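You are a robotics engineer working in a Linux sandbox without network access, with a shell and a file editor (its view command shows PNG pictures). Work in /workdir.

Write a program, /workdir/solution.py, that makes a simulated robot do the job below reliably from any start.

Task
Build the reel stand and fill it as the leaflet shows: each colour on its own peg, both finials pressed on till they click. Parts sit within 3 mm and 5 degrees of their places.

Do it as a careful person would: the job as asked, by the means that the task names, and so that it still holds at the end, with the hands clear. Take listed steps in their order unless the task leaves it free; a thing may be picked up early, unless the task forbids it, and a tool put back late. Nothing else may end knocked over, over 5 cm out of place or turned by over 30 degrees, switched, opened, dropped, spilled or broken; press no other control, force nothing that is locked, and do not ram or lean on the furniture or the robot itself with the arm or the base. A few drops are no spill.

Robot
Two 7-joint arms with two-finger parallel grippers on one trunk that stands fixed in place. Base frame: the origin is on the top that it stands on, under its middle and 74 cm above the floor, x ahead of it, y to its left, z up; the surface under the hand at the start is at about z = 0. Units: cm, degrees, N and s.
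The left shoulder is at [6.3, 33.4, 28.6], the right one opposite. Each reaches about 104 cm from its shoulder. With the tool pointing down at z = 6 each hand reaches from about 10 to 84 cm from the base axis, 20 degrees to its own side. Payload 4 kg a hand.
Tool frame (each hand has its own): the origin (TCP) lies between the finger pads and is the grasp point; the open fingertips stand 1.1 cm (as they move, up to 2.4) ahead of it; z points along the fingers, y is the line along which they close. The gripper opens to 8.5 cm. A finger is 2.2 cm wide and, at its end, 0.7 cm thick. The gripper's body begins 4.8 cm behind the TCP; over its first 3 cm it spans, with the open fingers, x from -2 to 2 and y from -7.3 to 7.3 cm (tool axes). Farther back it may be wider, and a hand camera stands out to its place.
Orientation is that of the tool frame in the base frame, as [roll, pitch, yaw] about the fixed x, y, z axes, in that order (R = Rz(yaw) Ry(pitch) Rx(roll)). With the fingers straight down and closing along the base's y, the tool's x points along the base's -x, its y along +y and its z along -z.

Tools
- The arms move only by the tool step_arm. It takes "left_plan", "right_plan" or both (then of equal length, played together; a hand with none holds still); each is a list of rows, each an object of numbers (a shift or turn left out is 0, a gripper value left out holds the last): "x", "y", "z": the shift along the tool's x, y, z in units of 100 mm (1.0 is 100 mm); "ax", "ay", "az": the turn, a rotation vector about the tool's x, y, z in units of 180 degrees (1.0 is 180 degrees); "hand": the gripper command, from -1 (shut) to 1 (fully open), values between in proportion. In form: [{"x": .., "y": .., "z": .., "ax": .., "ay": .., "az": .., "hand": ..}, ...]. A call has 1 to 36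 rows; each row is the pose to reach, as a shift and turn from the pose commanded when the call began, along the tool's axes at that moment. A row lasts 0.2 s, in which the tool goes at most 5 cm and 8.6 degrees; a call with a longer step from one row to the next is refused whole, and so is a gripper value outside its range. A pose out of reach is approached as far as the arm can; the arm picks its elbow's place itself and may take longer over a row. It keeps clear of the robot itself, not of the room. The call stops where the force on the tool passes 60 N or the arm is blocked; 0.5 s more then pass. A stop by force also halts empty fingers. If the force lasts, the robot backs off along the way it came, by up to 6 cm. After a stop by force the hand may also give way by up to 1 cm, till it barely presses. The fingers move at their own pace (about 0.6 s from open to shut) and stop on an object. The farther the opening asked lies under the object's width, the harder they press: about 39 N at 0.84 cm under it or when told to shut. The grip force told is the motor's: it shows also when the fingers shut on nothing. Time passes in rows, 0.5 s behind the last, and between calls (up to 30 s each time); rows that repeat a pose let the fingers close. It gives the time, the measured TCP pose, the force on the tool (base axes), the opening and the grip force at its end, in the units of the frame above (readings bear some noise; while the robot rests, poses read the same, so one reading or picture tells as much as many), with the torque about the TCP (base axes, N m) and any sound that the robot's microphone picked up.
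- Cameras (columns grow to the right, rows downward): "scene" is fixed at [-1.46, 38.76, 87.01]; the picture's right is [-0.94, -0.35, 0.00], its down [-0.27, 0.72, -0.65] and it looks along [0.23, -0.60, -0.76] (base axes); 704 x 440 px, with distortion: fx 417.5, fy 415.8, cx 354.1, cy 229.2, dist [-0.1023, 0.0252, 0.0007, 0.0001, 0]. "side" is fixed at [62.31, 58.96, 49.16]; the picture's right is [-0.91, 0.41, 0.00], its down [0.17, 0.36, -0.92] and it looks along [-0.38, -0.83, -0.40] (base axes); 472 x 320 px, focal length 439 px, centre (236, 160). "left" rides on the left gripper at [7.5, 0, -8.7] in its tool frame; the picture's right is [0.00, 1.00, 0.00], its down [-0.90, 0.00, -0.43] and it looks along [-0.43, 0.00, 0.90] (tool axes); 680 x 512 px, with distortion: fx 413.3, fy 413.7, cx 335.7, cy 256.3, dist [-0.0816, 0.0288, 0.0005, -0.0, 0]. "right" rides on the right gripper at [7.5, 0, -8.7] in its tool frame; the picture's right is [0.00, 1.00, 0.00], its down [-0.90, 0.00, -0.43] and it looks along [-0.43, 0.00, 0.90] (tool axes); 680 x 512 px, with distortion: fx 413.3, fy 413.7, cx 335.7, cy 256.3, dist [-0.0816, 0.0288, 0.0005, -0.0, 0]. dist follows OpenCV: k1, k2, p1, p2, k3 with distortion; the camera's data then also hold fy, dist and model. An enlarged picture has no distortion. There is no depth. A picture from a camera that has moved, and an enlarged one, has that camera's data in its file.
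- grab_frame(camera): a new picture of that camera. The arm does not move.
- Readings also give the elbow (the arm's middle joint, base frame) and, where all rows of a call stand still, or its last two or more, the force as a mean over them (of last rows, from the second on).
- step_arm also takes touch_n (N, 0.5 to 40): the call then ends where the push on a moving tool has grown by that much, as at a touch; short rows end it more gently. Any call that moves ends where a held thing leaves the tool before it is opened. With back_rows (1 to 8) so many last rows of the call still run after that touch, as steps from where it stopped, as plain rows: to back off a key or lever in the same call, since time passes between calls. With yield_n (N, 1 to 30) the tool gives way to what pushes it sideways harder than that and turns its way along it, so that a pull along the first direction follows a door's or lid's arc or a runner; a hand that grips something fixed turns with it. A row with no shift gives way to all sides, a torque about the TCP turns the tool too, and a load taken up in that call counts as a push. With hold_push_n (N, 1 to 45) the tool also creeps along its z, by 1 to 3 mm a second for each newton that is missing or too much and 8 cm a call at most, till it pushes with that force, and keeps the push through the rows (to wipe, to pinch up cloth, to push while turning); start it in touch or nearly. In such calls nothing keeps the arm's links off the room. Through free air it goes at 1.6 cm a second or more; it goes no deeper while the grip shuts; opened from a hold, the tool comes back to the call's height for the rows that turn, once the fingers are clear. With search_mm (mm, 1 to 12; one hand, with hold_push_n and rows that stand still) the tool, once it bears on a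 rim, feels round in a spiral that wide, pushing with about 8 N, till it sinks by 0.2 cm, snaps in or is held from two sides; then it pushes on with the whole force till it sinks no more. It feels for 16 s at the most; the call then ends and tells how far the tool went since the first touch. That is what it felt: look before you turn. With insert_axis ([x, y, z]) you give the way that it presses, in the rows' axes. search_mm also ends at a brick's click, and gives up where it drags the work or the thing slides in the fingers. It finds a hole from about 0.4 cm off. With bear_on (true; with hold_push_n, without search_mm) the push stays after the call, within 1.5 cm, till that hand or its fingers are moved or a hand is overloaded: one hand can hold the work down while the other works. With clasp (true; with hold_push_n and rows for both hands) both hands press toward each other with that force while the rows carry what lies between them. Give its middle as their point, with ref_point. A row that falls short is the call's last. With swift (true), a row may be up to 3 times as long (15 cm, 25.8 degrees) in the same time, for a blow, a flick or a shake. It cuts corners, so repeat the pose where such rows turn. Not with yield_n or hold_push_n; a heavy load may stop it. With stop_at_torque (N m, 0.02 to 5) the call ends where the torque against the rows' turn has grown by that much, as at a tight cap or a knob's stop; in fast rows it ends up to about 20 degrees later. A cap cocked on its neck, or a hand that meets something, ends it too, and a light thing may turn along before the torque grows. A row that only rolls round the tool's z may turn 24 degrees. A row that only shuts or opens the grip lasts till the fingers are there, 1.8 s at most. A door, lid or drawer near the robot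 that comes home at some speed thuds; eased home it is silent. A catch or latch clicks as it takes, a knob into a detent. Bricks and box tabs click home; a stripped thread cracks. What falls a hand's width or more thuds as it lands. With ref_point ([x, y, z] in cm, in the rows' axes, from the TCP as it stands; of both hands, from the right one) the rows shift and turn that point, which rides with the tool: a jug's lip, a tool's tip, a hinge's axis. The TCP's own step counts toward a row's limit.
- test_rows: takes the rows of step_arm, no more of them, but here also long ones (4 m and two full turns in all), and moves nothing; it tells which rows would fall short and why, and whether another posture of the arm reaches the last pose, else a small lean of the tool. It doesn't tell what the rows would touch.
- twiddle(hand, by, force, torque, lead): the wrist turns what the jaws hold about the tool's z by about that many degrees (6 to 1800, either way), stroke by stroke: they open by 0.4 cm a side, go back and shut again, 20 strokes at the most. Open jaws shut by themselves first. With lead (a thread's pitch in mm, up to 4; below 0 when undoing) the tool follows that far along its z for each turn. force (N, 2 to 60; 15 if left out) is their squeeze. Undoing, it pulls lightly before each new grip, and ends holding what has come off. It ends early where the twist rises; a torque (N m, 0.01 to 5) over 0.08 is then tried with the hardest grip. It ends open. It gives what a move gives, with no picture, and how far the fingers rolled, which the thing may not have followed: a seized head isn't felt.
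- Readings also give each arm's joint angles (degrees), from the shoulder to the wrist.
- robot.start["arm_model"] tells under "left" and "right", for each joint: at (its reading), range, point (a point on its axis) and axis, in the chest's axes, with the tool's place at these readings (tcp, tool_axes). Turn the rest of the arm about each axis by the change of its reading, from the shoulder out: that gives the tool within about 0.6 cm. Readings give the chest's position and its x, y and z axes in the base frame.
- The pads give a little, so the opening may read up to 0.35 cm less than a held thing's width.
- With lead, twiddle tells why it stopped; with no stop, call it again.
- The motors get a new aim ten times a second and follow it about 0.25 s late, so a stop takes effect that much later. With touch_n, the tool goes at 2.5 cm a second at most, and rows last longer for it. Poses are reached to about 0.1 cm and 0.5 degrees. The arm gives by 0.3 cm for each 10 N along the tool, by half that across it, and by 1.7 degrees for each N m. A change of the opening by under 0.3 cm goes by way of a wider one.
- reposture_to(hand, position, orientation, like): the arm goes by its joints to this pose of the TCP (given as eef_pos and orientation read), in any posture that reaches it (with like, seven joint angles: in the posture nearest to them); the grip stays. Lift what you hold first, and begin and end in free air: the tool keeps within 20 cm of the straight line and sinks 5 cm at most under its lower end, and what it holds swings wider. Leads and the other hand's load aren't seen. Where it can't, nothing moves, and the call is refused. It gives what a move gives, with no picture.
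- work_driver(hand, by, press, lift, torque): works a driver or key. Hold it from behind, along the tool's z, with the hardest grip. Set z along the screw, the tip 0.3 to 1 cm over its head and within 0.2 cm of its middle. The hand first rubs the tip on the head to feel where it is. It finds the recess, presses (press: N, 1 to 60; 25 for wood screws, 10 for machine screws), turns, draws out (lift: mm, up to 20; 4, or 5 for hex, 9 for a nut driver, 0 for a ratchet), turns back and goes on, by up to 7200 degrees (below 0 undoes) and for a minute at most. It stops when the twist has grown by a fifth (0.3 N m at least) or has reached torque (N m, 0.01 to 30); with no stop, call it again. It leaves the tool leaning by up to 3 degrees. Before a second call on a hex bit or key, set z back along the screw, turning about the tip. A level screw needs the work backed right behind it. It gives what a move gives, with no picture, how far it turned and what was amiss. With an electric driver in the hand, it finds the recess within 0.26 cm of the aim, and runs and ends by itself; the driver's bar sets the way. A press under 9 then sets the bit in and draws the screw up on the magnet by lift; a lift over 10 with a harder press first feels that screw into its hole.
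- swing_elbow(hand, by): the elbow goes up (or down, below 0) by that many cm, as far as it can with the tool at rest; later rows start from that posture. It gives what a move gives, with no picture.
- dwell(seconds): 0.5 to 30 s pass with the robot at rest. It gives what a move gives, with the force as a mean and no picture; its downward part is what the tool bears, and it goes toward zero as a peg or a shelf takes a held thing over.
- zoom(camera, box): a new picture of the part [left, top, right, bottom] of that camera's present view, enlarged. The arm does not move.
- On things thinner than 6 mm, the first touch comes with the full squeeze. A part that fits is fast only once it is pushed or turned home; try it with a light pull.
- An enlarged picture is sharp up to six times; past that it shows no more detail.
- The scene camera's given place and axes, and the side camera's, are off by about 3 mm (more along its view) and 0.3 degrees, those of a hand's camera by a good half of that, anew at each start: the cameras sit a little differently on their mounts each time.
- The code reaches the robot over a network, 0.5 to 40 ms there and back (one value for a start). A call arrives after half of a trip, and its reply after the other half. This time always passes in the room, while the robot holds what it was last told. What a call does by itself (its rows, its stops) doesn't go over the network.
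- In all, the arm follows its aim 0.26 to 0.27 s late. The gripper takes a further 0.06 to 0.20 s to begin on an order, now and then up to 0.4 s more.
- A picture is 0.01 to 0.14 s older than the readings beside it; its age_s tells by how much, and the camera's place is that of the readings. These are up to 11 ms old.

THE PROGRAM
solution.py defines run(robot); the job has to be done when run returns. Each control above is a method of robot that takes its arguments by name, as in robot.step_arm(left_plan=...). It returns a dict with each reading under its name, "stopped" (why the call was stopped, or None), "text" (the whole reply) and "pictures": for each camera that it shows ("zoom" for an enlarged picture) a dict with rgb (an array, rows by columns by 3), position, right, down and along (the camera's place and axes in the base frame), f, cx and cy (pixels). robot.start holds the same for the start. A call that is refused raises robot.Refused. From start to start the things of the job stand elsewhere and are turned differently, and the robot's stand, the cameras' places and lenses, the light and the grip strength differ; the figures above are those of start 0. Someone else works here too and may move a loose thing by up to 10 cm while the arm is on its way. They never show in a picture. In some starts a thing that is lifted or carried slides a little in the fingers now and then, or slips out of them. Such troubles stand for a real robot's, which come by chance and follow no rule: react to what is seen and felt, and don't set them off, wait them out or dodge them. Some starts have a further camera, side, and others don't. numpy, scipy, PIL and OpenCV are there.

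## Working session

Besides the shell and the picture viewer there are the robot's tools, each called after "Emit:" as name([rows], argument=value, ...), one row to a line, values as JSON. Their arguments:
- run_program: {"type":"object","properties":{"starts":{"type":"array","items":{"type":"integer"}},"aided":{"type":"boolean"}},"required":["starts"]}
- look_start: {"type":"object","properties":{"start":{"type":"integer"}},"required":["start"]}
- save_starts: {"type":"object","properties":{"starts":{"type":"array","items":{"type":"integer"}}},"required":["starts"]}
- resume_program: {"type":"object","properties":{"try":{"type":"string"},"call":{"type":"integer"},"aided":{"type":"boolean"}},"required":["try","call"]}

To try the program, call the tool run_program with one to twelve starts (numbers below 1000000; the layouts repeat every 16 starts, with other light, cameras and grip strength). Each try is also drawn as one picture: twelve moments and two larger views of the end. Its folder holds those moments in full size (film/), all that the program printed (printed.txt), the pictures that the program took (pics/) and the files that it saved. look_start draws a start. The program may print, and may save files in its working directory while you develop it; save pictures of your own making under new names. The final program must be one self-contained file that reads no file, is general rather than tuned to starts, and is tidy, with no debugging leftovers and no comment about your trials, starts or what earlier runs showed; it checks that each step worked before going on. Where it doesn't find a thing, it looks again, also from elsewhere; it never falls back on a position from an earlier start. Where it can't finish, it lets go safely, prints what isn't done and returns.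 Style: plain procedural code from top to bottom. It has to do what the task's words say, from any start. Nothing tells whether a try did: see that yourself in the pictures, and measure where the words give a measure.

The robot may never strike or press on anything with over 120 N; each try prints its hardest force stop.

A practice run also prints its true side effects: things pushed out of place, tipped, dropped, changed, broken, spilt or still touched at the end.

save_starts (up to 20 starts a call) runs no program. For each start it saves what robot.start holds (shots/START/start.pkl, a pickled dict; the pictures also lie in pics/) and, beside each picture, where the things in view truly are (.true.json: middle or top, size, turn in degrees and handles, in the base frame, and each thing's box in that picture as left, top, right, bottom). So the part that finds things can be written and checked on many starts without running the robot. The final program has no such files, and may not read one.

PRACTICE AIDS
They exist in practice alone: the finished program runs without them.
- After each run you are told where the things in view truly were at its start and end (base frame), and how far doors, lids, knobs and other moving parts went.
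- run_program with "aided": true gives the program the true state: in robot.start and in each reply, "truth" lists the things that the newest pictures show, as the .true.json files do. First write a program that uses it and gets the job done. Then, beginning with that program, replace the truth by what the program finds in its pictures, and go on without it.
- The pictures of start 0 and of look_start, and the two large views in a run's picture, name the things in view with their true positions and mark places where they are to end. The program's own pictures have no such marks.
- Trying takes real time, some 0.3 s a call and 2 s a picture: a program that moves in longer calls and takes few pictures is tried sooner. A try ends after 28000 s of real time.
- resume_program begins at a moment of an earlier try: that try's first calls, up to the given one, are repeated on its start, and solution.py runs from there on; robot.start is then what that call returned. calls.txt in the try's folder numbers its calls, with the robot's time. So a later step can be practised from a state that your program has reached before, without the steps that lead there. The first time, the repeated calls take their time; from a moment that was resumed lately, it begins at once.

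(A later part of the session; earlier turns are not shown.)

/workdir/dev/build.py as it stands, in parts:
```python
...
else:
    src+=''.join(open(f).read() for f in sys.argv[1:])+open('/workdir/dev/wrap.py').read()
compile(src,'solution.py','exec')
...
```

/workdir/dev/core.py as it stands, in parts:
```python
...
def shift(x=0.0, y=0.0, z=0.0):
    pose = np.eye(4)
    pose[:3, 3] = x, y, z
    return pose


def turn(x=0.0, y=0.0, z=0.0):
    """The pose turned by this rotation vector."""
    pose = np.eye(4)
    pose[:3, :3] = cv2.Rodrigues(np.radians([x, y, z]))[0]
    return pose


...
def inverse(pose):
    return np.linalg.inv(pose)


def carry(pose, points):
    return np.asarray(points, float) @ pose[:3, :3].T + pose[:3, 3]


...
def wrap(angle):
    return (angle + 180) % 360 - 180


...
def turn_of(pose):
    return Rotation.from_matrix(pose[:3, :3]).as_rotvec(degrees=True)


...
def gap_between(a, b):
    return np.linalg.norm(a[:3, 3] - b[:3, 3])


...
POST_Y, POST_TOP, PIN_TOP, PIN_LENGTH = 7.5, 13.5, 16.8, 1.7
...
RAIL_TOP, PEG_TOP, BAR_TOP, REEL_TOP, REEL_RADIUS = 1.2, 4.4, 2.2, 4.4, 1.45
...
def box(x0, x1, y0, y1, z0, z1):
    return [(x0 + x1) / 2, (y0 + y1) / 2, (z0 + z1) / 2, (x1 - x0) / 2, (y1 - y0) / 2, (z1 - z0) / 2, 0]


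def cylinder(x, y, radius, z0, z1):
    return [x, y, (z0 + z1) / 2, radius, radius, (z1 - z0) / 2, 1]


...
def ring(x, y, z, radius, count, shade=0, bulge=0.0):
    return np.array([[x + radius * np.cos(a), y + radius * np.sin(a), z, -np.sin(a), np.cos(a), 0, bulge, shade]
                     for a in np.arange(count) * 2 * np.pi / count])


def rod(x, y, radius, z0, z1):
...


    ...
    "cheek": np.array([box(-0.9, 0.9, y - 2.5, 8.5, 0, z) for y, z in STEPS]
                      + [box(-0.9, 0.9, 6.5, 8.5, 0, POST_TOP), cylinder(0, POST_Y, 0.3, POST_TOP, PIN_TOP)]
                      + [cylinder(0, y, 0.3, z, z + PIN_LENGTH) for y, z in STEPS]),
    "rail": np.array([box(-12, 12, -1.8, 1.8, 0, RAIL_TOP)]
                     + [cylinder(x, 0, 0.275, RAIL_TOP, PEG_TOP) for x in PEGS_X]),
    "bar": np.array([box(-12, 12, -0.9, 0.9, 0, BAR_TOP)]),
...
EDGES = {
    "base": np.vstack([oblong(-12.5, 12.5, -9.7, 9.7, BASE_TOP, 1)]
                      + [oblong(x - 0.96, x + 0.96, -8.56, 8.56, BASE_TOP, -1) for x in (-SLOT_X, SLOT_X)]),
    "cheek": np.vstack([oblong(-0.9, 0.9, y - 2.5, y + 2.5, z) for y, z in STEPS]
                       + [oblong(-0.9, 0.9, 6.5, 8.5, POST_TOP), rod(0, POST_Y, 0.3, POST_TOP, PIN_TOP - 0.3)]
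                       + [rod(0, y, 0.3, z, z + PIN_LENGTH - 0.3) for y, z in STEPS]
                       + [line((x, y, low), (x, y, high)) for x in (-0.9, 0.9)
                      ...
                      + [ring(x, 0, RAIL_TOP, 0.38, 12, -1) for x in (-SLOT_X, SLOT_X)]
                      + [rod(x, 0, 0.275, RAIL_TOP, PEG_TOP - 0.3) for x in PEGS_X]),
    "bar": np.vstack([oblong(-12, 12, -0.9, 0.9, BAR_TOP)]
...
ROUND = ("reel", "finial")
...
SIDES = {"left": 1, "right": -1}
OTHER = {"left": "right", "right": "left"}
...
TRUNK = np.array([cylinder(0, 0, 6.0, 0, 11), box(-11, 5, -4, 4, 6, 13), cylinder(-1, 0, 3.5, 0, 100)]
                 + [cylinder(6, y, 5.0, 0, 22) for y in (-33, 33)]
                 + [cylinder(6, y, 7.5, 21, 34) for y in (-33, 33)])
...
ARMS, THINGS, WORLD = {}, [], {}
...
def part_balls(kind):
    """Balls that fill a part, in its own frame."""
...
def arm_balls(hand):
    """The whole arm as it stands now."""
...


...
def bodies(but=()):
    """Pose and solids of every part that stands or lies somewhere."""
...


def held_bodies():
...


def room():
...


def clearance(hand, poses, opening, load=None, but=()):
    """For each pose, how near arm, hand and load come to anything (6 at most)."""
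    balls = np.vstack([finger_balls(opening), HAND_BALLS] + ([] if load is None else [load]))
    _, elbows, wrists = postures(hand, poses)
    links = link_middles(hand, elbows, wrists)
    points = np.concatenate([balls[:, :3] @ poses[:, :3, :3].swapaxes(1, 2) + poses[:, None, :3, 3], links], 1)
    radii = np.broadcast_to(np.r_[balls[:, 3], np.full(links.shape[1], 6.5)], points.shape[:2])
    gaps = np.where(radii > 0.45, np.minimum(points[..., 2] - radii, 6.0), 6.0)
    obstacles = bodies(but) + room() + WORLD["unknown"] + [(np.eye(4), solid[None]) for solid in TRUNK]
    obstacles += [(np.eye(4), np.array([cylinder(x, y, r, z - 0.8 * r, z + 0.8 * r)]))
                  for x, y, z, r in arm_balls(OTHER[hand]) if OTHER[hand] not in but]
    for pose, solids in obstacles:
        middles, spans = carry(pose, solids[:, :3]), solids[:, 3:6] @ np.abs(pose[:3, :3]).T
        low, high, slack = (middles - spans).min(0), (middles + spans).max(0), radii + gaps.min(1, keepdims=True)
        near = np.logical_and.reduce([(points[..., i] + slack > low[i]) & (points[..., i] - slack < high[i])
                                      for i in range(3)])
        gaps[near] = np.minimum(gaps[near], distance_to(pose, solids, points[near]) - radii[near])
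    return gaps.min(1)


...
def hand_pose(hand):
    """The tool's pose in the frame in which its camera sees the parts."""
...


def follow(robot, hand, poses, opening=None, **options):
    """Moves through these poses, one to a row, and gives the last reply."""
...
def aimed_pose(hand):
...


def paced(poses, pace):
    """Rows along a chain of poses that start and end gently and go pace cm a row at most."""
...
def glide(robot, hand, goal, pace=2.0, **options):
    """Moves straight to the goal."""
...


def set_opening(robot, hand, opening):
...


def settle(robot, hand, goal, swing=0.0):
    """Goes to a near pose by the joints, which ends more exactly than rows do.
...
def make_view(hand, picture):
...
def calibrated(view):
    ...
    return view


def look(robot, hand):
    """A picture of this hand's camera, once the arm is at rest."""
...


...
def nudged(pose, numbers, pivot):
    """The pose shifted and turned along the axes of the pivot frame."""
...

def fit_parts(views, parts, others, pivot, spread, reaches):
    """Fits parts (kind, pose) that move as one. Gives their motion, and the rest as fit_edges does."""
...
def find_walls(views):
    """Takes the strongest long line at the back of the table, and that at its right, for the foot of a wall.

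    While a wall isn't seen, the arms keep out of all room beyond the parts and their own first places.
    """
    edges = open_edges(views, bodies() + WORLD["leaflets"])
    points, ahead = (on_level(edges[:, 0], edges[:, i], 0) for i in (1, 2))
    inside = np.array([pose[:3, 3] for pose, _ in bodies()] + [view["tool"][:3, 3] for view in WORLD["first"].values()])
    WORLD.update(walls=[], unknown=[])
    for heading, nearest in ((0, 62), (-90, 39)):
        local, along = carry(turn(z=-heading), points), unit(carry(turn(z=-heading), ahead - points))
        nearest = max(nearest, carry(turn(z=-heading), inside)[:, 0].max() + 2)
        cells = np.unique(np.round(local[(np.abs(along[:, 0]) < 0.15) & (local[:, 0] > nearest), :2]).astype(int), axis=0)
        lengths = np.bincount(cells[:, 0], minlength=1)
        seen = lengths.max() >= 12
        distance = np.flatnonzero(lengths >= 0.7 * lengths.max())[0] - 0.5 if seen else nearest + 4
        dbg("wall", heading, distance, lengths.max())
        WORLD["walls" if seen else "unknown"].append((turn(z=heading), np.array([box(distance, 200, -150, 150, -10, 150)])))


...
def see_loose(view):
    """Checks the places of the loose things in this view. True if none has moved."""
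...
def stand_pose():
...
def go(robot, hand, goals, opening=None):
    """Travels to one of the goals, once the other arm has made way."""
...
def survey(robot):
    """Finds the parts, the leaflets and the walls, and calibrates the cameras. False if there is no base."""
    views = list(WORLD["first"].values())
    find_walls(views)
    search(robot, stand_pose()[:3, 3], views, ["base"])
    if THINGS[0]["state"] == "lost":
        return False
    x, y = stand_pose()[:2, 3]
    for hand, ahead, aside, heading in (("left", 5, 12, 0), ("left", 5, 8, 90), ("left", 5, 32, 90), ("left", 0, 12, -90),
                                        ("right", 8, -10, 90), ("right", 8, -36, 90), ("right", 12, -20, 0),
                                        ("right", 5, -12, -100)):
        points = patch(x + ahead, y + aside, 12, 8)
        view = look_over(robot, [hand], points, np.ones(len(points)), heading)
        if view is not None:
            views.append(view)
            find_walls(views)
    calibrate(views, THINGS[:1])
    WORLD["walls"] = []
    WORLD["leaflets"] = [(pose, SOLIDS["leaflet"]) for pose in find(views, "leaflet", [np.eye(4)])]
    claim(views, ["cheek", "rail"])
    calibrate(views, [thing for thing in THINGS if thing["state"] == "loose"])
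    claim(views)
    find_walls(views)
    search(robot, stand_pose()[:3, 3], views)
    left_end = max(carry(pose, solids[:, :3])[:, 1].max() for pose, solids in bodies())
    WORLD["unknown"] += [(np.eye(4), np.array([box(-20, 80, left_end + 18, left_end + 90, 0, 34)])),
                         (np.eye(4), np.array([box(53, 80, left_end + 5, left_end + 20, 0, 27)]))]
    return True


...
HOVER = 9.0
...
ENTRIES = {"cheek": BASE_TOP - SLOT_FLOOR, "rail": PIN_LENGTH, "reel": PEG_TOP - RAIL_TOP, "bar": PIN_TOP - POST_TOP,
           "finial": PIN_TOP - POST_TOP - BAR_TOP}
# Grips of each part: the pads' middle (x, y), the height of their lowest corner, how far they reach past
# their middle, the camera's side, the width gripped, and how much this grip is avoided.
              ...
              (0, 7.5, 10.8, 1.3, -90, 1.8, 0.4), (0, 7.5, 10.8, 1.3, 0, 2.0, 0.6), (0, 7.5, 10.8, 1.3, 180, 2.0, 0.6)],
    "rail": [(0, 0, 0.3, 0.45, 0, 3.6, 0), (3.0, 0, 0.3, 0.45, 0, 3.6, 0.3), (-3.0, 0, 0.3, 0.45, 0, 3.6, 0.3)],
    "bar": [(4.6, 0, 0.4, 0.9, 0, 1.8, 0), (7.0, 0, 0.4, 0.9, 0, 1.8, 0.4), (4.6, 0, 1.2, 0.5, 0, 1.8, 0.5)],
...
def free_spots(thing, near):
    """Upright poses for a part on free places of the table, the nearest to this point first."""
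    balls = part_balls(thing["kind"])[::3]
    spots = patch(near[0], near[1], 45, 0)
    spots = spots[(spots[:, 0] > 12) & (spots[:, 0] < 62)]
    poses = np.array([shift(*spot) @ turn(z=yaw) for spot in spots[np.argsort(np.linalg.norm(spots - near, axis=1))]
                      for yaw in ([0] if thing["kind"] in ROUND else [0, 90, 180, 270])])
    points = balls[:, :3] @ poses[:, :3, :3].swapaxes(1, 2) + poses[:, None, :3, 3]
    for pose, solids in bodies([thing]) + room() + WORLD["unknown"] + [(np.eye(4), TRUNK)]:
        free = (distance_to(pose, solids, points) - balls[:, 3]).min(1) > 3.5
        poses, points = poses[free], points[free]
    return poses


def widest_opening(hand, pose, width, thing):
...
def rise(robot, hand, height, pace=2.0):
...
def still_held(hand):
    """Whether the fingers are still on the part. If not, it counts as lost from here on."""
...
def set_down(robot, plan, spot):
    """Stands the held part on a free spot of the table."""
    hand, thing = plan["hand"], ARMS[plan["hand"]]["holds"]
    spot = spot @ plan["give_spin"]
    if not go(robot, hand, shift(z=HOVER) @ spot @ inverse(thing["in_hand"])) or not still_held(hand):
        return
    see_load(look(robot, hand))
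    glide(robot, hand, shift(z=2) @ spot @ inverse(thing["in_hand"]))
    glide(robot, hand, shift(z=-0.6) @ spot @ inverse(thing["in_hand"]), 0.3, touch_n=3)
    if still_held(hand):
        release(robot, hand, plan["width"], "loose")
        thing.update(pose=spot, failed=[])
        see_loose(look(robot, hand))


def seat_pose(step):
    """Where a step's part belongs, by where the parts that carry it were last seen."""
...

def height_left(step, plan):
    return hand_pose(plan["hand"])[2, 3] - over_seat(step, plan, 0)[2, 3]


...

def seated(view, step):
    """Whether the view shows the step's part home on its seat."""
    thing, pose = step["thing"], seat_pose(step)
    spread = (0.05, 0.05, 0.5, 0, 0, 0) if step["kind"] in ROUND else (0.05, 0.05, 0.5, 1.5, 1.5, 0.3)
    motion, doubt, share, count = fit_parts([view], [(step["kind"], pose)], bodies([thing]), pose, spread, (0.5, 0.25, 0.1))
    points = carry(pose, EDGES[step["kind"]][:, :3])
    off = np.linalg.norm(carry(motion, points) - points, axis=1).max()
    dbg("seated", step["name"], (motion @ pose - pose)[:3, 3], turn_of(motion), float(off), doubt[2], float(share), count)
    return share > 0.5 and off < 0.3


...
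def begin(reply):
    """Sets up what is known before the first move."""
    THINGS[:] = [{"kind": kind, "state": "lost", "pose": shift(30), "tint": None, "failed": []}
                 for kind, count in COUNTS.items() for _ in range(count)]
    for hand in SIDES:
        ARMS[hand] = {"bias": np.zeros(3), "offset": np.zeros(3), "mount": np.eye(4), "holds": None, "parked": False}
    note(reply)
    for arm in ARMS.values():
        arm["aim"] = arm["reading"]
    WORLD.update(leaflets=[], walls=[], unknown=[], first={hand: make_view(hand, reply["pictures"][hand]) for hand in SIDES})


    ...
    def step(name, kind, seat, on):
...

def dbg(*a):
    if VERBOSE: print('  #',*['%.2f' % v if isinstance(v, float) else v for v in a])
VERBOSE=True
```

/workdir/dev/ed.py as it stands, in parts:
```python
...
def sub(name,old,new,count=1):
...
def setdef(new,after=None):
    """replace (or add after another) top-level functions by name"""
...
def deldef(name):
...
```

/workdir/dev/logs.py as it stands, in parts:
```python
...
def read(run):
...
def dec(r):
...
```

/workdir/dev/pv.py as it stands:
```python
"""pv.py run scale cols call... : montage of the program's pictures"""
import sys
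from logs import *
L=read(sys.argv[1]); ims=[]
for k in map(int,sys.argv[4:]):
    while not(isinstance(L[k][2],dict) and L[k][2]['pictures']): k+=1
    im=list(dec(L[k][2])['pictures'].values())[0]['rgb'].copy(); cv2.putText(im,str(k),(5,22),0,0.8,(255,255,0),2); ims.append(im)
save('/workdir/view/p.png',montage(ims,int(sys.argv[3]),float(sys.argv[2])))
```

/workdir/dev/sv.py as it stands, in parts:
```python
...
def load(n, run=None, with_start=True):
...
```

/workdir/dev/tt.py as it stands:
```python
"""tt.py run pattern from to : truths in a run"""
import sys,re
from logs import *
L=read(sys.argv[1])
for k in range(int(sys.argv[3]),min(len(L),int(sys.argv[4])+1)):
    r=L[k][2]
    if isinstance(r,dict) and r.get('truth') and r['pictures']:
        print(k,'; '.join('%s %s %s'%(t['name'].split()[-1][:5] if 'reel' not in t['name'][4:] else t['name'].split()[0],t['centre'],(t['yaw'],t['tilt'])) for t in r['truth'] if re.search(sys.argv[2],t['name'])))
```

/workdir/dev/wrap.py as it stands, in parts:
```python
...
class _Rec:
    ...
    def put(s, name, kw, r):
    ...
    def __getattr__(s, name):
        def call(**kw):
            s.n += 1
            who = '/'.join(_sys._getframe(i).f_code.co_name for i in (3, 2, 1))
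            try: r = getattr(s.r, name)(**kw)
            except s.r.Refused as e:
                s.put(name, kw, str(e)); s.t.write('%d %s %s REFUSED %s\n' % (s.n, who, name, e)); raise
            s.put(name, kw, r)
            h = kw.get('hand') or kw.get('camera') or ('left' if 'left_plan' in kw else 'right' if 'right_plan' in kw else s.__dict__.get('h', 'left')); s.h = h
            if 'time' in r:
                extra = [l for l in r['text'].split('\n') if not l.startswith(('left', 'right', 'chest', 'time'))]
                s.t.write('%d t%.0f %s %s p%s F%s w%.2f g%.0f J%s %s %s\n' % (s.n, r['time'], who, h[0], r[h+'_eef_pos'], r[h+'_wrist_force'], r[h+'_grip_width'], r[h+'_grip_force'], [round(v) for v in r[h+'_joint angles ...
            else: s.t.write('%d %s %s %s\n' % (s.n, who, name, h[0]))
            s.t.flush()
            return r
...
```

```bash
cd /workdir/dev && python3 - <<'E'
from ed import *
setdef('''
def peg(x, y, radius, z0, z1):
    return np.vstack([rod(x, y, radius, z0, z1 - 0.3), ring(x, y, z0, radius, 8), ring(x, y, z1 - 0.2, radius - 0.2, 8, 0, 0.2)])
''',after='rod')
sub('15','rod(0, POST_Y, 0.3, POST_TOP, PIN_TOP - 0.3)','peg(0, POST_Y, 0.3, POST_TOP, PIN_TOP)')
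sub('15','rod(0, y, 0.3, z, z + PIN_LENGTH - 0.3)','peg(0, y, 0.3, z, z + PIN_LENGTH)')
sub('15','rod(x, 0, 0.275, RAIL_TOP, PEG_TOP - 0.3)','peg(x, 0, 0.275, RAIL_TOP, PEG_TOP)')
sub('15','cylinder(0, POST_Y, 0.3, POST_TOP, PIN_TOP)','cylinder(0, POST_Y, 0.3, POST_TOP, PIN_TOP - 0.15)')
sub('15','cylinder(0, y, 0.3, z, z + PIN_LENGTH)','cylinder(0, y, 0.3, z, z + PIN_LENGTH - 0.15)')
sub('15','cylinder(x, 0, 0.275, RAIL_TOP, PEG_TOP)','cylinder(x, 0, 0.275, RAIL_TOP, PEG_TOP - 0.15)')
sub('40','WORLD.update(walls=[], unknown=[])','WORLD.update(walls=[], bounds=[])')
sub('40','"walls" if seen else "unknown"','"walls" if seen else "bounds"')
setdef('''
def obstacles(but=()):
    """All that hands and loads keep clear of, apart from the arms."""
    return bodies(but) + room() + WORLD["bounds"] + WORLD["unknown"] + [(np.eye(4), solid[None]) for solid in TRUNK]
''',after='room')
sub('20','''    obstacles = bodies(but) + room() + WORLD["unknown"] + [(np.eye(4), solid[None]) for solid in TRUNK]
    obstacles += [(np.eye(4), np.array([cylinder(x, y, r, z - 0.8 * r, z + 0.8 * r)]))
                  for x, y, z, r in arm_balls(OTHER[hand]) if OTHER[hand] not in but]
    for pose, solids in obstacles:''','''    other_arm = [(np.eye(4), np.array([cylinder(x, y, r, z - 0.8 * r, z + 0.8 * r)]))
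                 for x, y, z, r in arm_balls(OTHER[hand]) if OTHER[hand] not in but]
    for pose, solids in obstacles(but) + other_arm:''')
sub('60','bodies([thing]) + room() + WORLD["unknown"] + [(np.eye(4), TRUNK)]:','obstacles([thing]):')
sub('50','''WORLD["unknown"] += [(np.eye(4), np.array([box(-20, 80, left_end + 18, left_end + 90, 0, 34)])),
                         (np''','''WORLD["unknown"] = [(np.eye(4), np.array([box(-20, 80, left_end + 18, left_end + 90, 0, 34)])),
                        (np''')
sub('80','''    WORLD.update(leaflets=[], walls=[], unknown=[], first={hand: make_view(hand, reply["pictures"][hand]) for hand in SIDES})''',
'''    WORLD.update(leaflets=[], walls=[], bounds=[], unknown=[(np.eye(4), np.array([box(15, 80, -150, 150, -50, 29)]))],
                 first={hand: make_view(hand, reply["pictures"][hand]) for hand in SIDES})''')
sub('80','"tint": None, "failed": []}','"tint": None, "failed": [], "clicked": False}')
sub('60','''[(0, 0, 0.3, 0.45, 0, 3.6, 0), (3.0, 0, 0.3, 0.45, 0, 3.6, 0.3), (-3.0, 0, 0.3, 0.45, 0, 3.6, 0.3)]''','''[(3.0, 0, 0.2, 0.5, 0, 3.6, 0), (0, 0, 0.2, 0.5, 0, 3.6, 0.2), (-3.0, 0, 0.2, 0.5, 0, 3.6, 0.5)]''')
setdef('''
def see_stand(view, slack=0.5, carriers=()):
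    """Fits the stand as a whole within about this slack, and then the carriers on it. False if it isn't there."""
    placed = [thing for thing in THINGS if thing["state"] == "placed"]
    motion, doubt, share, count = fit_parts(
        [view], [(thing["kind"], thing["pose"]) for thing in placed], bodies(placed) + held_bodies() + room(),
        stand_pose(), (slack, slack, min(slack / 3, 0.06), 0, 0, 4 * slack), (0.2 + slack, 0.3, 0.15, 0.08))
    dbg("stand", (motion @ stand_pose() - stand_pose())[:3, 3], turn_of(motion)[2], doubt[[0, 1, 2, 5]], float(share), count)
    if share < 0.5:
        return False
    arm, height = ARMS[view["hand"]], motion[2, 3]
    change = np.clip(arm["offset"][2] - height, -0.3, 0.3) - arm["offset"][2]
    arm.update(offset=arm["offset"] + [0, 0, change], bias=arm["bias"] - [0, 0, change])
    calibrated(view)
    for thing in placed:
        thing["pose"] = shift(z=-height) @ motion @ thing["pose"]
    for thing in carriers:
        motion, _, share, count = fit_parts([view], [(thing["kind"], thing["pose"])], bodies([thing]) + held_bodies(),
                                            thing["pose"], (0.03, 0.03, 0, 0, 0, 0.15), (0.15, 0.08))
        if share > 0.6 and count > 40:
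            dbg("carrier", (motion @ thing["pose"] - thing["pose"])[:2, 3], turn_of(motion)[2], float(share), count)
            thing["pose"] = motion @ thing["pose"]
    return True


def see_load(view):
    """Fits where the held part sits in the fingers. False if it isn't seen there."""
    thing, tool = ARMS[view["hand"]]["holds"], view["tool"]
    pivot, best = tool @ shift(z=1.4), (0.4, None)
    slides = sorted(((x, z, tilt) for x in (0, 0.7, -0.7) for z in (0, 0.7, 1.4, -0.7) for tilt in (0, 8, -8, 18, -18)),
                    key=lambda slide: abs(slide[0]) + abs(slide[1]) + abs(slide[2]) / 12)
    for tries, (x, z, tilt) in enumerate(slides[:30]):
        pose = nudged(tool @ thing["in_hand"], (x, 0, z, 0, tilt, 0), pivot)
        motion, doubt, share, count = fit_parts([view], [(thing["kind"], pose)], bodies(), pivot,
                                                (0.12, 0.1, 0.12, 0.3, 2, 0.5), (0.4, 0.2, 0.1, 0.05))
        if share > best[0] + 0.05:
            best = (share, inverse(tool) @ motion @ pose)
        if best[0] > 0.78 - 0.01 * tries:
            break
    if best[1] is not None:
        dbg("load", (best[1] - thing["in_hand"])[:3, 3], turn_of(best[1] @ inverse(thing["in_hand"])), doubt[[0, 2, 4]], float(best[0]), count, tries)
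        thing["in_hand"] = best[1]
    return best[1] is not None


def take(robot, thing, plan):
    """Looks at a part from close by, grips it and lifts it. False if the plan has to be made anew."""
    hand, width, arm = plan["hand"], plan["width"], ARMS[plan["hand"]]
    grasp, planned = plan["take_spin"] @ plan["grasp"], thing["pose"]
    clear_of_top = carry(planned, part_balls(thing["kind"])[:, :3])[:, 2].max() + 5 - (planned @ grasp)[2, 3]
    if not go(robot, hand, [shift(z=z) @ planned @ grasp for z in (max(HOVER, clear_of_top), HOVER)], width + 2.4):
        thing["failed"].append(plan["key"])
        return False
    steady = see_loose(look(robot, hand))
    if not steady or thing["state"] != "loose" or gap_between(thing["pose"], planned) > 0.6:
        return False
    pose = thing["pose"] @ grasp
    above = shift(z=aimed_pose(hand)[2, 3] - pose[2, 3]) @ pose
    follow(robot, hand, paced([aimed_pose(hand), above], 0.5) + [above], widest_opening(hand, pose, width, thing))
    if glide(robot, hand, shift(z=0.3) @ pose, 1.0, touch_n=5)["stopped"]:
        thing["failed"].append(plan["key"])
    else:
        settle(robot, hand, pose)
        set_opening(robot, hand, 0)
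        if -0.6 < arm["opening"] - width < 0.2:
            thing.update(state="held", in_hand=inverse(hand_pose(hand)) @ thing["pose"] @ plan["take_spin"])
            arm["holds"] = thing
            rise(robot, hand, 5)
            return still_held(hand)
        set_opening(robot, hand, max(arm["opening"], width) + 0.8)
    glide(robot, hand, above)
    return False


def over_seat(step, plan, height, lean=np.eye(4)):
    """The tool's pose that holds the part this high over its seat, and off it by the lean."""
    return (shift(z=height) @ seat_pose(step) @ lean @ plan["give_spin"]
            @ inverse(ARMS[plan["hand"]]["holds"]["in_hand"]))


def heights_left(step, plan):
    """How far the held part stands over its seat, where that is least and where it is most."""
    points = part_balls(step["kind"])[:, :3]
    held = hand_pose(plan["hand"]) @ ARMS[plan["hand"]]["holds"]["in_hand"]
    heights = (carry(held, points) - carry(seat_pose(step) @ plan["give_spin"], points))[:, 2]
    return heights.min(), heights.max()


def sight_in(robot, step, hand, slack):
    """Measures the held part and the stand in one picture."""
    view = look(robot, hand)
    return still_held(hand) and see_load(view) and see_stand(view, slack, [under["thing"] for under in step["on"]])


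def lower_home(robot, step, plan, feel):
    """Lowers the held part from just over its seat, harder where it sticks. True if it goes home."""
    hand, kind, entry = plan["hand"], step["kind"], ENTRIES[step["kind"]]
    thing = ARMS[hand]["holds"]
    for height, along, tilt in CHEEK_ENTRY if kind == "cheek" else ((0.15, 0, 0), (-0.2, 0, 0)):
        settle(robot, hand, over_seat(step, plan, entry + height, shift(y=along) @ turn(x=tilt)))
        if not still_held(hand):
            return False
    for force in (7, 14, 22, 30) if kind == "finial" else (4, 8, 14):
        depth = heights_left(step, plan)[0] + 0.3 + force / 33
        glide(robot, hand, shift(z=-depth) @ aimed_pose(hand), 0.25, touch_n=force)
        view = look(robot, hand)
        if not still_held(hand):
            return False
        seen, (least, most) = see_load(view), heights_left(step, plan)
        dbg("left", least, most, thing["clicked"])
        if thing["clicked"] if kind == "finial" else seen and most < 0.4:
            return True
        if not seen or most - least > 0.45:
            return False
        if least > entry - 0.45:
            if not feel:
                return False
            feel_for_hole(robot, hand)
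            feel = False
            if not still_held(hand):
                return False
    return most < 0.2


def insert(robot, step, plan):
    """Carries the held part over its seat and lowers it home."""
    hand, kind, entry = plan["hand"], step["kind"], ENTRIES[step["kind"]]
    hover = entry + 3 if kind in ROUND else HOVER
    for attempt in range(5):
        arrived = go(robot, hand, [over_seat(step, plan, hover)])
        if not still_held(hand):
            return False
        if not arrived:
            ARMS[hand]["holds"]["failed"].append(plan["key"])
        if not arrived or not sight_in(robot, step, hand, 0.5):
            return False
        if gap_between(hand_pose(hand), over_seat(step, plan, hover)) > 0.8:
            continue
        glide(robot, hand, over_seat(step, plan, entry + 1.2), 1.5)
        settle(robot, hand, over_seat(step, plan, entry + 0.7))
        if sight_in(robot, step, hand, 0.06) and lower_home(robot, step, plan, kind in ROUND or attempt > 1):
            return True
        if not still_held(hand):
            return False
        rise(robot, hand, hover - heights_left(step, plan)[0], 1.0)
    return False


def feel_for_hole(robot, hand):
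    """Bears lightly straight down and feels around till the held part sinks."""
    pose = aimed_pose(hand)
    follow(robot, hand, [pose] * 8, hold_push_n=8, search_mm=3, insert_axis=(-pose[2, :3]).tolist())
    ARMS[hand]["aim"] = ARMS[hand]["reading"]


def seated(views, step):
    """Whether the views show the step's part home on its seat."""
    thing, kind, pose = step["thing"], step["kind"], seat_pose(step)
    spread = (0.04, 0.04, 0.5, 2 * (kind == "cheek"), 2 * (kind in ("rail", "bar")), 0)
    motion, doubt, share, count = fit_parts(views, [(kind, pose)], bodies([thing]), pose, spread, (0.5, 0.25, 0.1))
    points = carry(pose, EDGES[kind][:, :3])
    off = np.abs(carry(motion, points) - points)[:, 2].max()
    dbg("seated", step["name"], (motion @ pose - pose)[:3, 3], turn_of(motion), float(off), doubt[2:5], float(share), count)
    return share > 0.5 and off < 0.35
''',after='take')
deldef('height_left'); deldef('push')
sub('60','# Grips of each part','''# A cheek goes into its slot heel first: its height over the rim, its shift along the slot, and its tilt.
CHEEK_ENTRY = ((0.45, -0.25, -2), (-0.1, -0.25, -2), (-0.1, 0.1, -2), (-0.35, 0.06, 0))
# Grips of each part''')
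sub('70','go(robot, hand, shift(z=HOVER) @ spot @ inverse(thing["in_hand"]))','go(robot, hand, [shift(z=6) @ spot @ inverse(thing["in_hand"])])')
sub('80','seated(view, step)','seated([view], step)')
E
python3 - <<'E'
s=open('/workdir/dev/wrap.py').read()
s=s.replace('''            s.put(name, kw, r)
''','''            s.put(name, kw, r)
            if name == 'grab_frame': _snap()
''')
s+='''def _snap(tag=''):
    f = _sys._getframe(); loc = {}
    while f:
        for k in ('steps', 'step', 'plan'):
            if k in f.f_locals and k not in loc: loc[k] = f.f_locals[k]
        f = f.f_back
    W = dict(WORLD, first={h: dict(v, rgb=None, edges=None) for h, v in WORLD['first'].items()})
    with open('states.pkl', 'ab') as o: _pickle.dump((_REC.n, tag, THINGS, ARMS, W, loc), o)
'''
s=s.replace('''def dbg(*a):
''','''def dbg(*a):
    if a[0] == 'STEP': _snap('step')
''')
open('/workdir/dev/wrap.py','w').write(s)
open('/workdir/dev/sv.py','a').write('''def states(run):
    f=open('/workdir/runs/%s/states.pkl'%run,'rb'); out={}
    while True:
        try: s=pickle.load(f)
        except EOFError: return out
        out[s[0],s[1]]=pickle.dumps(s[2:])
def restore(L,S,n,tag=''):
    """state just after picture n was taken; gives the view and the callers' step/plan"""
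    th,ar,w,loc=pickle.loads(S[n,tag]); THINGS[:]=th; ARMS.update(ar); WORLD.update(w)
    for v in WORLD['first'].values(): v['rgb']=np.zeros((512,680,3),np.uint8)
    if L[n][0]!='grab_frame': return None,loc
    h=L[n][1]['camera']; view=make_view(h,dec(L[n][2])['pictures'][h]); ARMS[h]['bias']=ARMS[h]['reading'][:3,3]-view['tool'][:3,3]
    return view,loc
''')
E
python3 build.py && grep -n "^def " ../src/70_handling.py; python3 -m pyflakes core.py 2>&1 | head
```

```text
4:def rise(robot, hand, height, pace=2.0):
8:def still_held(hand):
19:def take(robot, thing, plan):
48:def release(robot, hand, width, state):
57:def set_down(robot, plan, spot):
72:def seat_pose(step):
79:def over_seat(step, plan, height, lean=np.eye(4)):
85:def heights_left(step, plan):
93:def sight_in(robot, step, hand, slack):
99:def lower_home(robot, step, plan, feel):
129:def insert(robot, step, plan):
153:def feel_for_hole(robot, hand):
160:def seated(views, step):
python3.13: No module named pyflakes
```

Emit:
run_program(starts=[0,2,4,7,10,13], aided=true)

```text
start 0: the program ran to its end; ended at 963 s after 597 calls; force stops 0; side effects: none; picture: runs/013_start0/film.png
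truly, at the start (base frame, cm): reel stand base middle [26.8, -25.7, 0.9], turned 168.0 degrees; stepped cheek middle [30.9, -41.3, 8.4], turned -94.0 degrees; stepped cheek middle [23.5, -50.5, 8.4], turned -87.0 degrees; peg rail middle [38.9, -7.5, 2.2], turned 1.0 degrees; peg rail middle [29.5, -0.3, 2.2], turned -5.0 degrees; peg rail middle [32.9, 13.0, 2.2], turned -163.0 degrees; white thread reel middle [6.1, -56.4, 2.2], turned 30.0 degrees; grey thread reel middle [44.0, -50.8, 2.2], turned 35.0 degrees; brown thread reel middle [36.3, -65.6, 2.2], turned -59.0 degrees; black thread reel middle [36.9, -59.2, 2.2], turned -106.0 degrees; teal thread reel middle [50.8, -58.8, 2.2], turned -6.0 degrees; blue thread reel middle [45.3, -42.9, 2.2], turned 86.0 degrees; purple thread reel middle [27.3, -61.2, 2.2], turned 65.0 degrees; pink thread reel middle [13.6, -42.6, 2.2], turned -99.0 degrees; red thread reel middle [19.4, -57.9, 2.2], turned 148.0 degrees; orange thread reel middle [51.9, -50.8, 2.2], turned 90.0 degrees
truly, at the end (base frame, cm): reel stand base middle [26.8, -25.6, 0.9], turned 167.0 degrees; stepped cheek middle [37.1, -27.8, 9.4], turned -13.0 degrees; stepped cheek middle [16.6, -23.3, 9.4], turned -13.0 degrees; peg rail middle [27.7, -21.6, 10.8], turned -13.0 degrees; peg rail middle [26.6, -26.5, 8.3], turned -13.0 degrees; peg rail middle [25.5, -31.3, 5.8], turned 167.0 degrees; white thread reel middle [6.1, -56.4, 2.2], turned 30.0 degrees; grey thread reel middle [44.0, -50.8, 2.2], turned 35.0 degrees; brown thread reel middle [36.3, -65.6, 2.2], turned -59.0 degrees; black thread reel middle [36.9, -59.2, 2.2], turned -106.0 degrees; teal thread reel middle [19.9, -24.9, 9.5], turned 80.0 degrees; blue thread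 reel middle [24.3, -25.9, 9.5], turned -47.0 degrees; purple thread reel middle [28.8, -26.9, 9.5], turned 127.0 degrees; pink thread reel middle [18.2, -47.0, 1.4], turned 25.0 degrees; red thread reel middle [20.9, -20.1, 12.0], turned 149.0 degrees; orange thread reel middle [25.4, -21.1, 12.0], turned 118.0 degrees
A reel has slipped out of the fingers.
not seated blue reel
not seated purple reel
A reel has slipped out of the fingers.
Not done: pink reel, white reel, grey reel, brown reel, black reel, top bar, left finial, right finial
real 794 s, cpu 48 s

start 2: the program ran to its end; ended at 744 s after 407 calls; force stops 0; side effects: none; picture: runs/013_start2/film.png
truly, at the start (base frame, cm): reel stand base middle [30.9, 6.4, 0.9], turned -81.0 degrees; stepped cheek middle [24.7, -10.1, 8.4], turned -88.0 degrees; stepped cheek middle [31.4, -18.8, 8.4], turned -91.0 degrees; peg rail middle [33.1, 25.1, 2.2], turned -2.0 degrees; peg rail middle [31.3, 31.9, 2.2], turned -3.0 degrees; peg rail middle [30.3, 38.1, 2.2], turned -1.0 degrees; white thread reel middle [45.9, -31.3, 2.2], turned 89.0 degrees; grey thread reel middle [38.9, -38.8, 2.2], turned -85.0 degrees; brown thread reel middle [6.8, -7.7, 2.2], turned -23.0 degrees; black thread reel middle [35.5, -46.8, 2.2], turned -159.0 degrees; teal thread reel middle [56.8, -21.7, 2.2], turned 166.0 degrees; blue thread reel middle [32.8, -25.8, 2.2], turned 31.0 degrees; purple thread reel middle [37.4, -12.6, 2.2], turned 104.0 degrees; pink thread reel middle [20.6, -31.6, 2.2], turned 141.0 degrees; red thread reel middle [63.3, -20.8, 2.2], turned 25.0 degrees; orange thread reel middle [11.6, -13.1, 2.2], turned -173.0 degrees
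truly, at the end (base frame, cm): reel stand base middle [30.6, 6.3, 0.9], turned -82.0 degrees; stepped cheek middle [29.0, 16.7, 9.4], turned -82.0 degrees; stepped cheek middle [32.1, -4.1, 9.4], turned -82.0 degrees; peg rail middle [34.5, 6.8, 10.8], turned -82.0 degrees; peg rail middle [24.6, 5.4, 5.8], turned -82.0 degrees; peg rail middle [29.6, 6.1, 8.3], turned -81.0 degrees; white thread reel middle [45.9, -31.3, 2.2], turned 89.0 degrees; grey thread reel middle [38.9, -38.8, 2.2], turned -85.0 degrees; brown thread reel middle [6.8, -7.7, 2.2], turned -23.0 degrees; black thread reel middle [35.5, -46.8, 2.2], turned -159.0 degrees; teal thread reel middle [57.9, -26.5, 2.2], turned 113.0 degrees; blue thread reel middle [32.8, -25.8, 2.2], turned 31.0 degrees; purple thread reel middle [37.4, -12.6, 2.2], turned 104.0 degrees; pink thread reel middle [20.6, -31.6, 2.2], turned 141.0 degrees; red thread reel middle [65.9, -24.6, 2.2], turned 7.0 degrees; orange thread reel middle [11.6, -13.1, 2.2], turned -173.0 degrees
A rail has slipped out of the fingers.
Not done: red reel, orange reel, yellow reel, green reel, teal reel, blue reel, purple reel, pink reel, white reel, grey reel, brown reel, black reel, top bar, left finial, right finial
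real 533 s, cpu 59 s

start 4: the program ran to its end; ended at 664 s after 373 calls; force stops 0; side effects: none; picture: runs/013_start4/film.png
truly, at the start (base frame, cm): reel stand base middle [24.8, -34.1, 0.9], turned -79.0 degrees; stepped cheek middle [28.3, -52.1, 8.4], turned -95.0 degrees; stepped cheek middle [28.6, -57.1, 8.4], turned -90.0 degrees; peg rail middle [35.9, -15.9, 2.2], turned 3.0 degrees; peg rail middle [54.1, -9.1, 2.2], turned -177.0 degrees; peg rail middle [18.8, 2.1, 2.2], turned -169.0 degrees; white thread reel middle [32.3, -83.2, 2.2], turned 64.0 degrees; grey thread reel middle [47.1, -74.7, 2.2], turned 31.0 degrees; brown thread reel middle [41.7, -45.4, 2.2], turned 94.0 degrees; black thread reel middle [47.8, -58.9, 2.2], turned 142.0 degrees; teal thread reel middle [11.2, -83.4, 2.2], turned -106.0 degrees; blue thread reel middle [1.5, -63.9, 2.2], turned -113.0 degrees; purple thread reel middle [26.1, -73.9, 2.2], turned -149.0 degrees; pink thread reel middle [42.5, -54.0, 2.2], turned 176.0 degrees; red thread reel middle [41.2, -64.9, 2.2], turned -160.0 degrees; orange thread reel middle [29.6, -63.5, 2.2], turned 91.0 degrees
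truly, at the end (base frame, cm): reel stand base middle [25.0, -34.1, 0.9], turned -79.0 degrees; stepped cheek middle [23.0, -23.8, 9.4], turned 101.0 degrees; stepped cheek middle [27.0, -44.4, 9.4], turned 101.0 degrees; peg rail middle [35.7, -22.4, 2.8], turned -72.0 degrees; peg rail middle [26.0, -33.9, 8.3], turned 101.0 degrees; peg rail middle [30.9, -33.0, 5.8], turned 101.0 degrees; white thread reel middle [32.3, -83.2, 2.2], turned 64.0 degrees; grey thread reel middle [47.1, -74.7, 2.2], turned 31.0 degrees; brown thread reel middle [41.7, -45.4, 2.2], turned 94.0 degrees; black thread reel middle [47.8, -58.9, 2.2], turned 142.0 degrees; teal thread reel middle [11.2, -83.4, 2.2], turned -106.0 degrees; blue thread reel middle [1.5, -63.9, 2.2], turned -113.0 degrees; purple thread reel middle [26.1, -73.9, 2.2], turned -149.0 degrees; pink thread reel middle [42.5, -54.0, 2.2], turned 176.0 degrees; red thread reel middle [41.2, -64.9, 2.2], turned -160.0 degrees; orange thread reel middle [29.6, -63.5, 2.2], turned 91.0 degrees
A cheek has slipped out of the fingers.
not seated right cheek
A rail has slipped out of the fingers.
Not done: top rail, red reel, orange reel, yellow reel, green reel, teal reel, blue reel, purple reel, pink reel, white reel, grey reel, brown reel, black reel, top bar, left finial, right finial
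real 466 s, cpu 45 s

start 7: the program ran to its end; ended at 1243 s after 807 calls; force stops 0; side effects: none; picture: runs/013_start7/film.png
truly, at the start (base frame, cm): reel stand base middle [25.6, -34.3, 0.9], turned -99.0 degrees; stepped cheek middle [30.0, -52.0, 8.4], turned -93.0 degrees; stepped cheek middle [31.4, -57.3, 8.4], turned -85.0 degrees; peg rail middle [32.4, -15.2, 2.2], turned 1.0 degrees; peg rail middle [30.9, -8.6, 2.2], turned 1.0 degrees; peg rail middle [49.0, -0.9, 2.2], turned 170.0 degrees; white thread reel middle [13.2, -61.9, 2.2], turned 128.0 degrees; grey thread reel middle [26.3, -67.8, 2.2], turned 48.0 degrees; brown thread reel middle [39.8, -77.6, 2.2], turned 127.0 degrees; black thread reel middle [45.3, -79.6, 2.2], turned 178.0 degrees; teal thread reel middle [6.8, -48.7, 2.2], turned -179.0 degrees; blue thread reel middle [33.8, -84.9, 2.2], turned 148.0 degrees; purple thread reel middle [26.7, -73.8, 2.2], turned 52.0 degrees; pink thread reel middle [10.3, -78.8, 2.2], turned 66.0 degrees; red thread reel middle [38.3, -64.6, 2.2], turned -2.0 degrees; orange thread reel middle [42.4, -71.1, 2.2], turned 86.0 degrees
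truly, at the end (base frame, cm): reel stand base middle [25.6, -34.2, 0.9], turned -100.0 degrees; stepped cheek middle [27.3, -23.8, 9.4], turned 80.0 degrees; stepped cheek middle [23.9, -44.5, 9.4], turned 80.0 degrees; peg rail middle [21.6, -33.4, 10.8], turned -99.0 degrees; peg rail middle [26.6, -34.3, 8.3], turned 81.0 degrees; peg rail middle [31.5, -35.2, 5.8], turned -99.0 degrees; white thread reel middle [13.2, -61.9, 2.2], turned 128.0 degrees; grey thread reel middle [26.3, -67.8, 2.2], turned 48.0 degrees; brown thread reel middle [39.8, -77.6, 2.2], turned 127.0 degrees; black thread reel middle [45.3, -79.6, 2.2], turned 178.0 degrees; teal thread reel middle [25.4, -41.1, 9.5], turned -113.0 degrees; blue thread reel middle [26.2, -36.5, 9.5], turned 49.0 degrees; purple thread reel middle [30.2, -16.8, 2.2], turned -85.0 degrees; pink thread reel middle [10.3, -78.8, 2.2], turned 66.0 degrees; red thread reel middle [20.5, -40.2, 12.0], turned 18.0 degrees; orange thread reel middle [21.2, -35.6, 12.0], turned 91.0 degrees
not seated right cheek
Not done: purple reel, pink reel, white reel, grey reel, brown reel, black reel, top bar, left finial, right finial
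real 991 s, cpu 57 s

start 10: the program ran to its end; ended at 314 s after 175 calls; force stops 0; side effects: none; picture: runs/013_start10/film.png
truly, at the start (base frame, cm): reel stand base middle [34.9, 17.1, 0.9], turned -85.0 degrees; stepped cheek middle [26.3, -0.9, 8.4], turned -104.0 degrees; stepped cheek middle [27.5, -10.8, 8.4], turned -115.0 degrees; peg rail middle [36.1, 34.1, 2.2], turned -2.0 degrees; peg rail middle [39.2, 56.0, 2.2], turned 5.0 degrees; peg rail middle [22.2, 42.7, 2.2], turned -169.0 degrees; white thread reel middle [10.0, -22.3, 2.2], turned 65.0 degrees; grey thread reel middle [6.5, -12.8, 2.2], turned -135.0 degrees; brown thread reel middle [38.9, -26.9, 2.2], turned -7.0 degrees; black thread reel middle [43.0, -16.7, 2.2], turned -117.0 degrees; teal thread reel middle [44.5, -32.5, 2.2], turned -6.0 degrees; blue thread reel middle [52.6, -16.7, 2.2], turned -94.0 degrees; purple thread reel middle [33.8, -25.3, 2.2], turned 178.0 degrees; pink thread reel middle [6.5, 10.3, 2.2], turned 127.0 degrees; red thread reel middle [18.9, 10.1, 2.2], turned -25.0 degrees; orange thread reel middle [65.5, -18.7, 2.2], turned -70.0 degrees
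truly, at the end (base frame, cm): reel stand base middle [34.9, 17.1, 0.9], turned -85.0 degrees; stepped cheek middle [34.0, 27.6, 9.4], turned -85.0 degrees; stepped cheek middle [35.8, 6.6, 9.4], turned -85.0 degrees; peg rail middle [36.1, 34.1, 2.2], turned -2.0 degrees; peg rail middle [28.9, 16.6, 5.8], turned -85.0 degrees; peg rail middle [33.9, 17.0, 8.3], turned 95.0 degrees; white thread reel middle [10.0, -22.3, 2.2], turned 65.0 degrees; grey thread reel middle [6.5, -12.8, 2.2], turned -135.0 degrees; brown thread reel middle [38.9, -26.9, 2.2], turned -7.0 degrees; black thread reel middle [43.0, -16.7, 2.2], turned -117.0 degrees; teal thread reel middle [44.5, -32.5, 2.2], turned -6.0 degrees; blue thread reel middle [52.6, -16.7, 2.2], turned -94.0 degrees; purple thread reel middle [33.8, -25.3, 2.2], turned 178.0 degrees; pink thread reel middle [6.5, 10.3, 2.2], turned 127.0 degrees; red thread reel middle [18.9, 10.1, 2.2], turned -25.0 degrees; orange thread reel middle [65.5, -18.7, 2.2], turned -70.0 degrees
Not done: top rail, red reel, orange reel, yellow reel, green reel, teal reel, blue reel, purple reel, pink reel, white reel, grey reel, brown reel, black reel, top bar, left finial, right finial
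real 249 s, cpu 39 s

start 13: the program ran to its end; ended at 1064 s after 678 calls; force stops 0; side effects: none; picture: runs/013_start13/film.png
truly, at the start (base frame, cm): reel stand base middle [21.3, 6.3, 0.9], turned -6.0 degrees; stepped cheek middle [33.7, -9.0, 8.4], turned -102.0 degrees; stepped cheek middle [31.0, -15.4, 8.4], turned -87.0 degrees; peg rail middle [25.2, 23.9, 2.2], turned -3.0 degrees; peg rail middle [31.0, 29.9, 2.2], turned -1.0 degrees; peg rail middle [28.7, 42.1, 2.2], turned -21.0 degrees; white thread reel middle [33.0, -28.7, 2.2], turned -60.0 degrees; grey thread reel middle [7.6, -14.4, 2.2], turned -38.0 degrees; brown thread reel middle [63.1, -21.0, 2.2], turned 43.0 degrees; black thread reel middle [22.5, -44.9, 2.2], turned -40.0 degrees; teal thread reel middle [41.6, -36.3, 2.2], turned -35.0 degrees; blue thread reel middle [24.6, -29.5, 2.2], turned 39.0 degrees; purple thread reel middle [53.4, -28.8, 2.2], turned 55.0 degrees; pink thread reel middle [51.8, -36.0, 2.2], turned -85.0 degrees; red thread reel middle [49.0, -17.0, 2.2], turned 41.0 degrees; orange thread reel middle [17.9, -29.6, 2.2], turned 29.0 degrees
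truly, at the end (base frame, cm): reel stand base middle [21.4, 6.3, 0.9], turned -6.0 degrees; stepped cheek middle [31.8, 5.2, 9.4], turned 174.0 degrees; stepped cheek middle [10.9, 7.4, 9.4], turned 174.0 degrees; peg rail middle [22.1, 12.3, 5.8], turned -6.0 degrees; peg rail middle [21.5, 7.3, 8.3], turned -6.0 degrees; peg rail middle [20.9, 2.3, 10.8], turned -6.0 degrees; white thread reel middle [29.0, 11.6, 7.0], turned -126.0 degrees; grey thread reel middle [24.4, 12.1, 7.0], turned 46.0 degrees; brown thread reel middle [19.8, 12.6, 7.0], turned 171.0 degrees; black thread reel middle [15.2, 13.0, 7.0], turned -16.0 degrees; teal thread reel middle [28.3, 6.6, 9.5], turned -86.0 degrees; blue thread reel middle [23.7, 7.1, 9.5], turned 47.0 degrees; purple thread reel middle [19.2, 7.6, 9.5], turned 145.0 degrees; pink thread reel middle [14.6, 8.1, 9.5], turned 59.0 degrees; red thread reel middle [27.7, 1.6, 12.0], turned 35.0 degrees; yellow thread reel middle [18.5, 2.6, 12.0], turned -130.0 degrees
A reel has slipped out of the fingers.
A reel has slipped out of the fingers.
The reel stand is built and filled.
real 966 s, cpu 59 s
```

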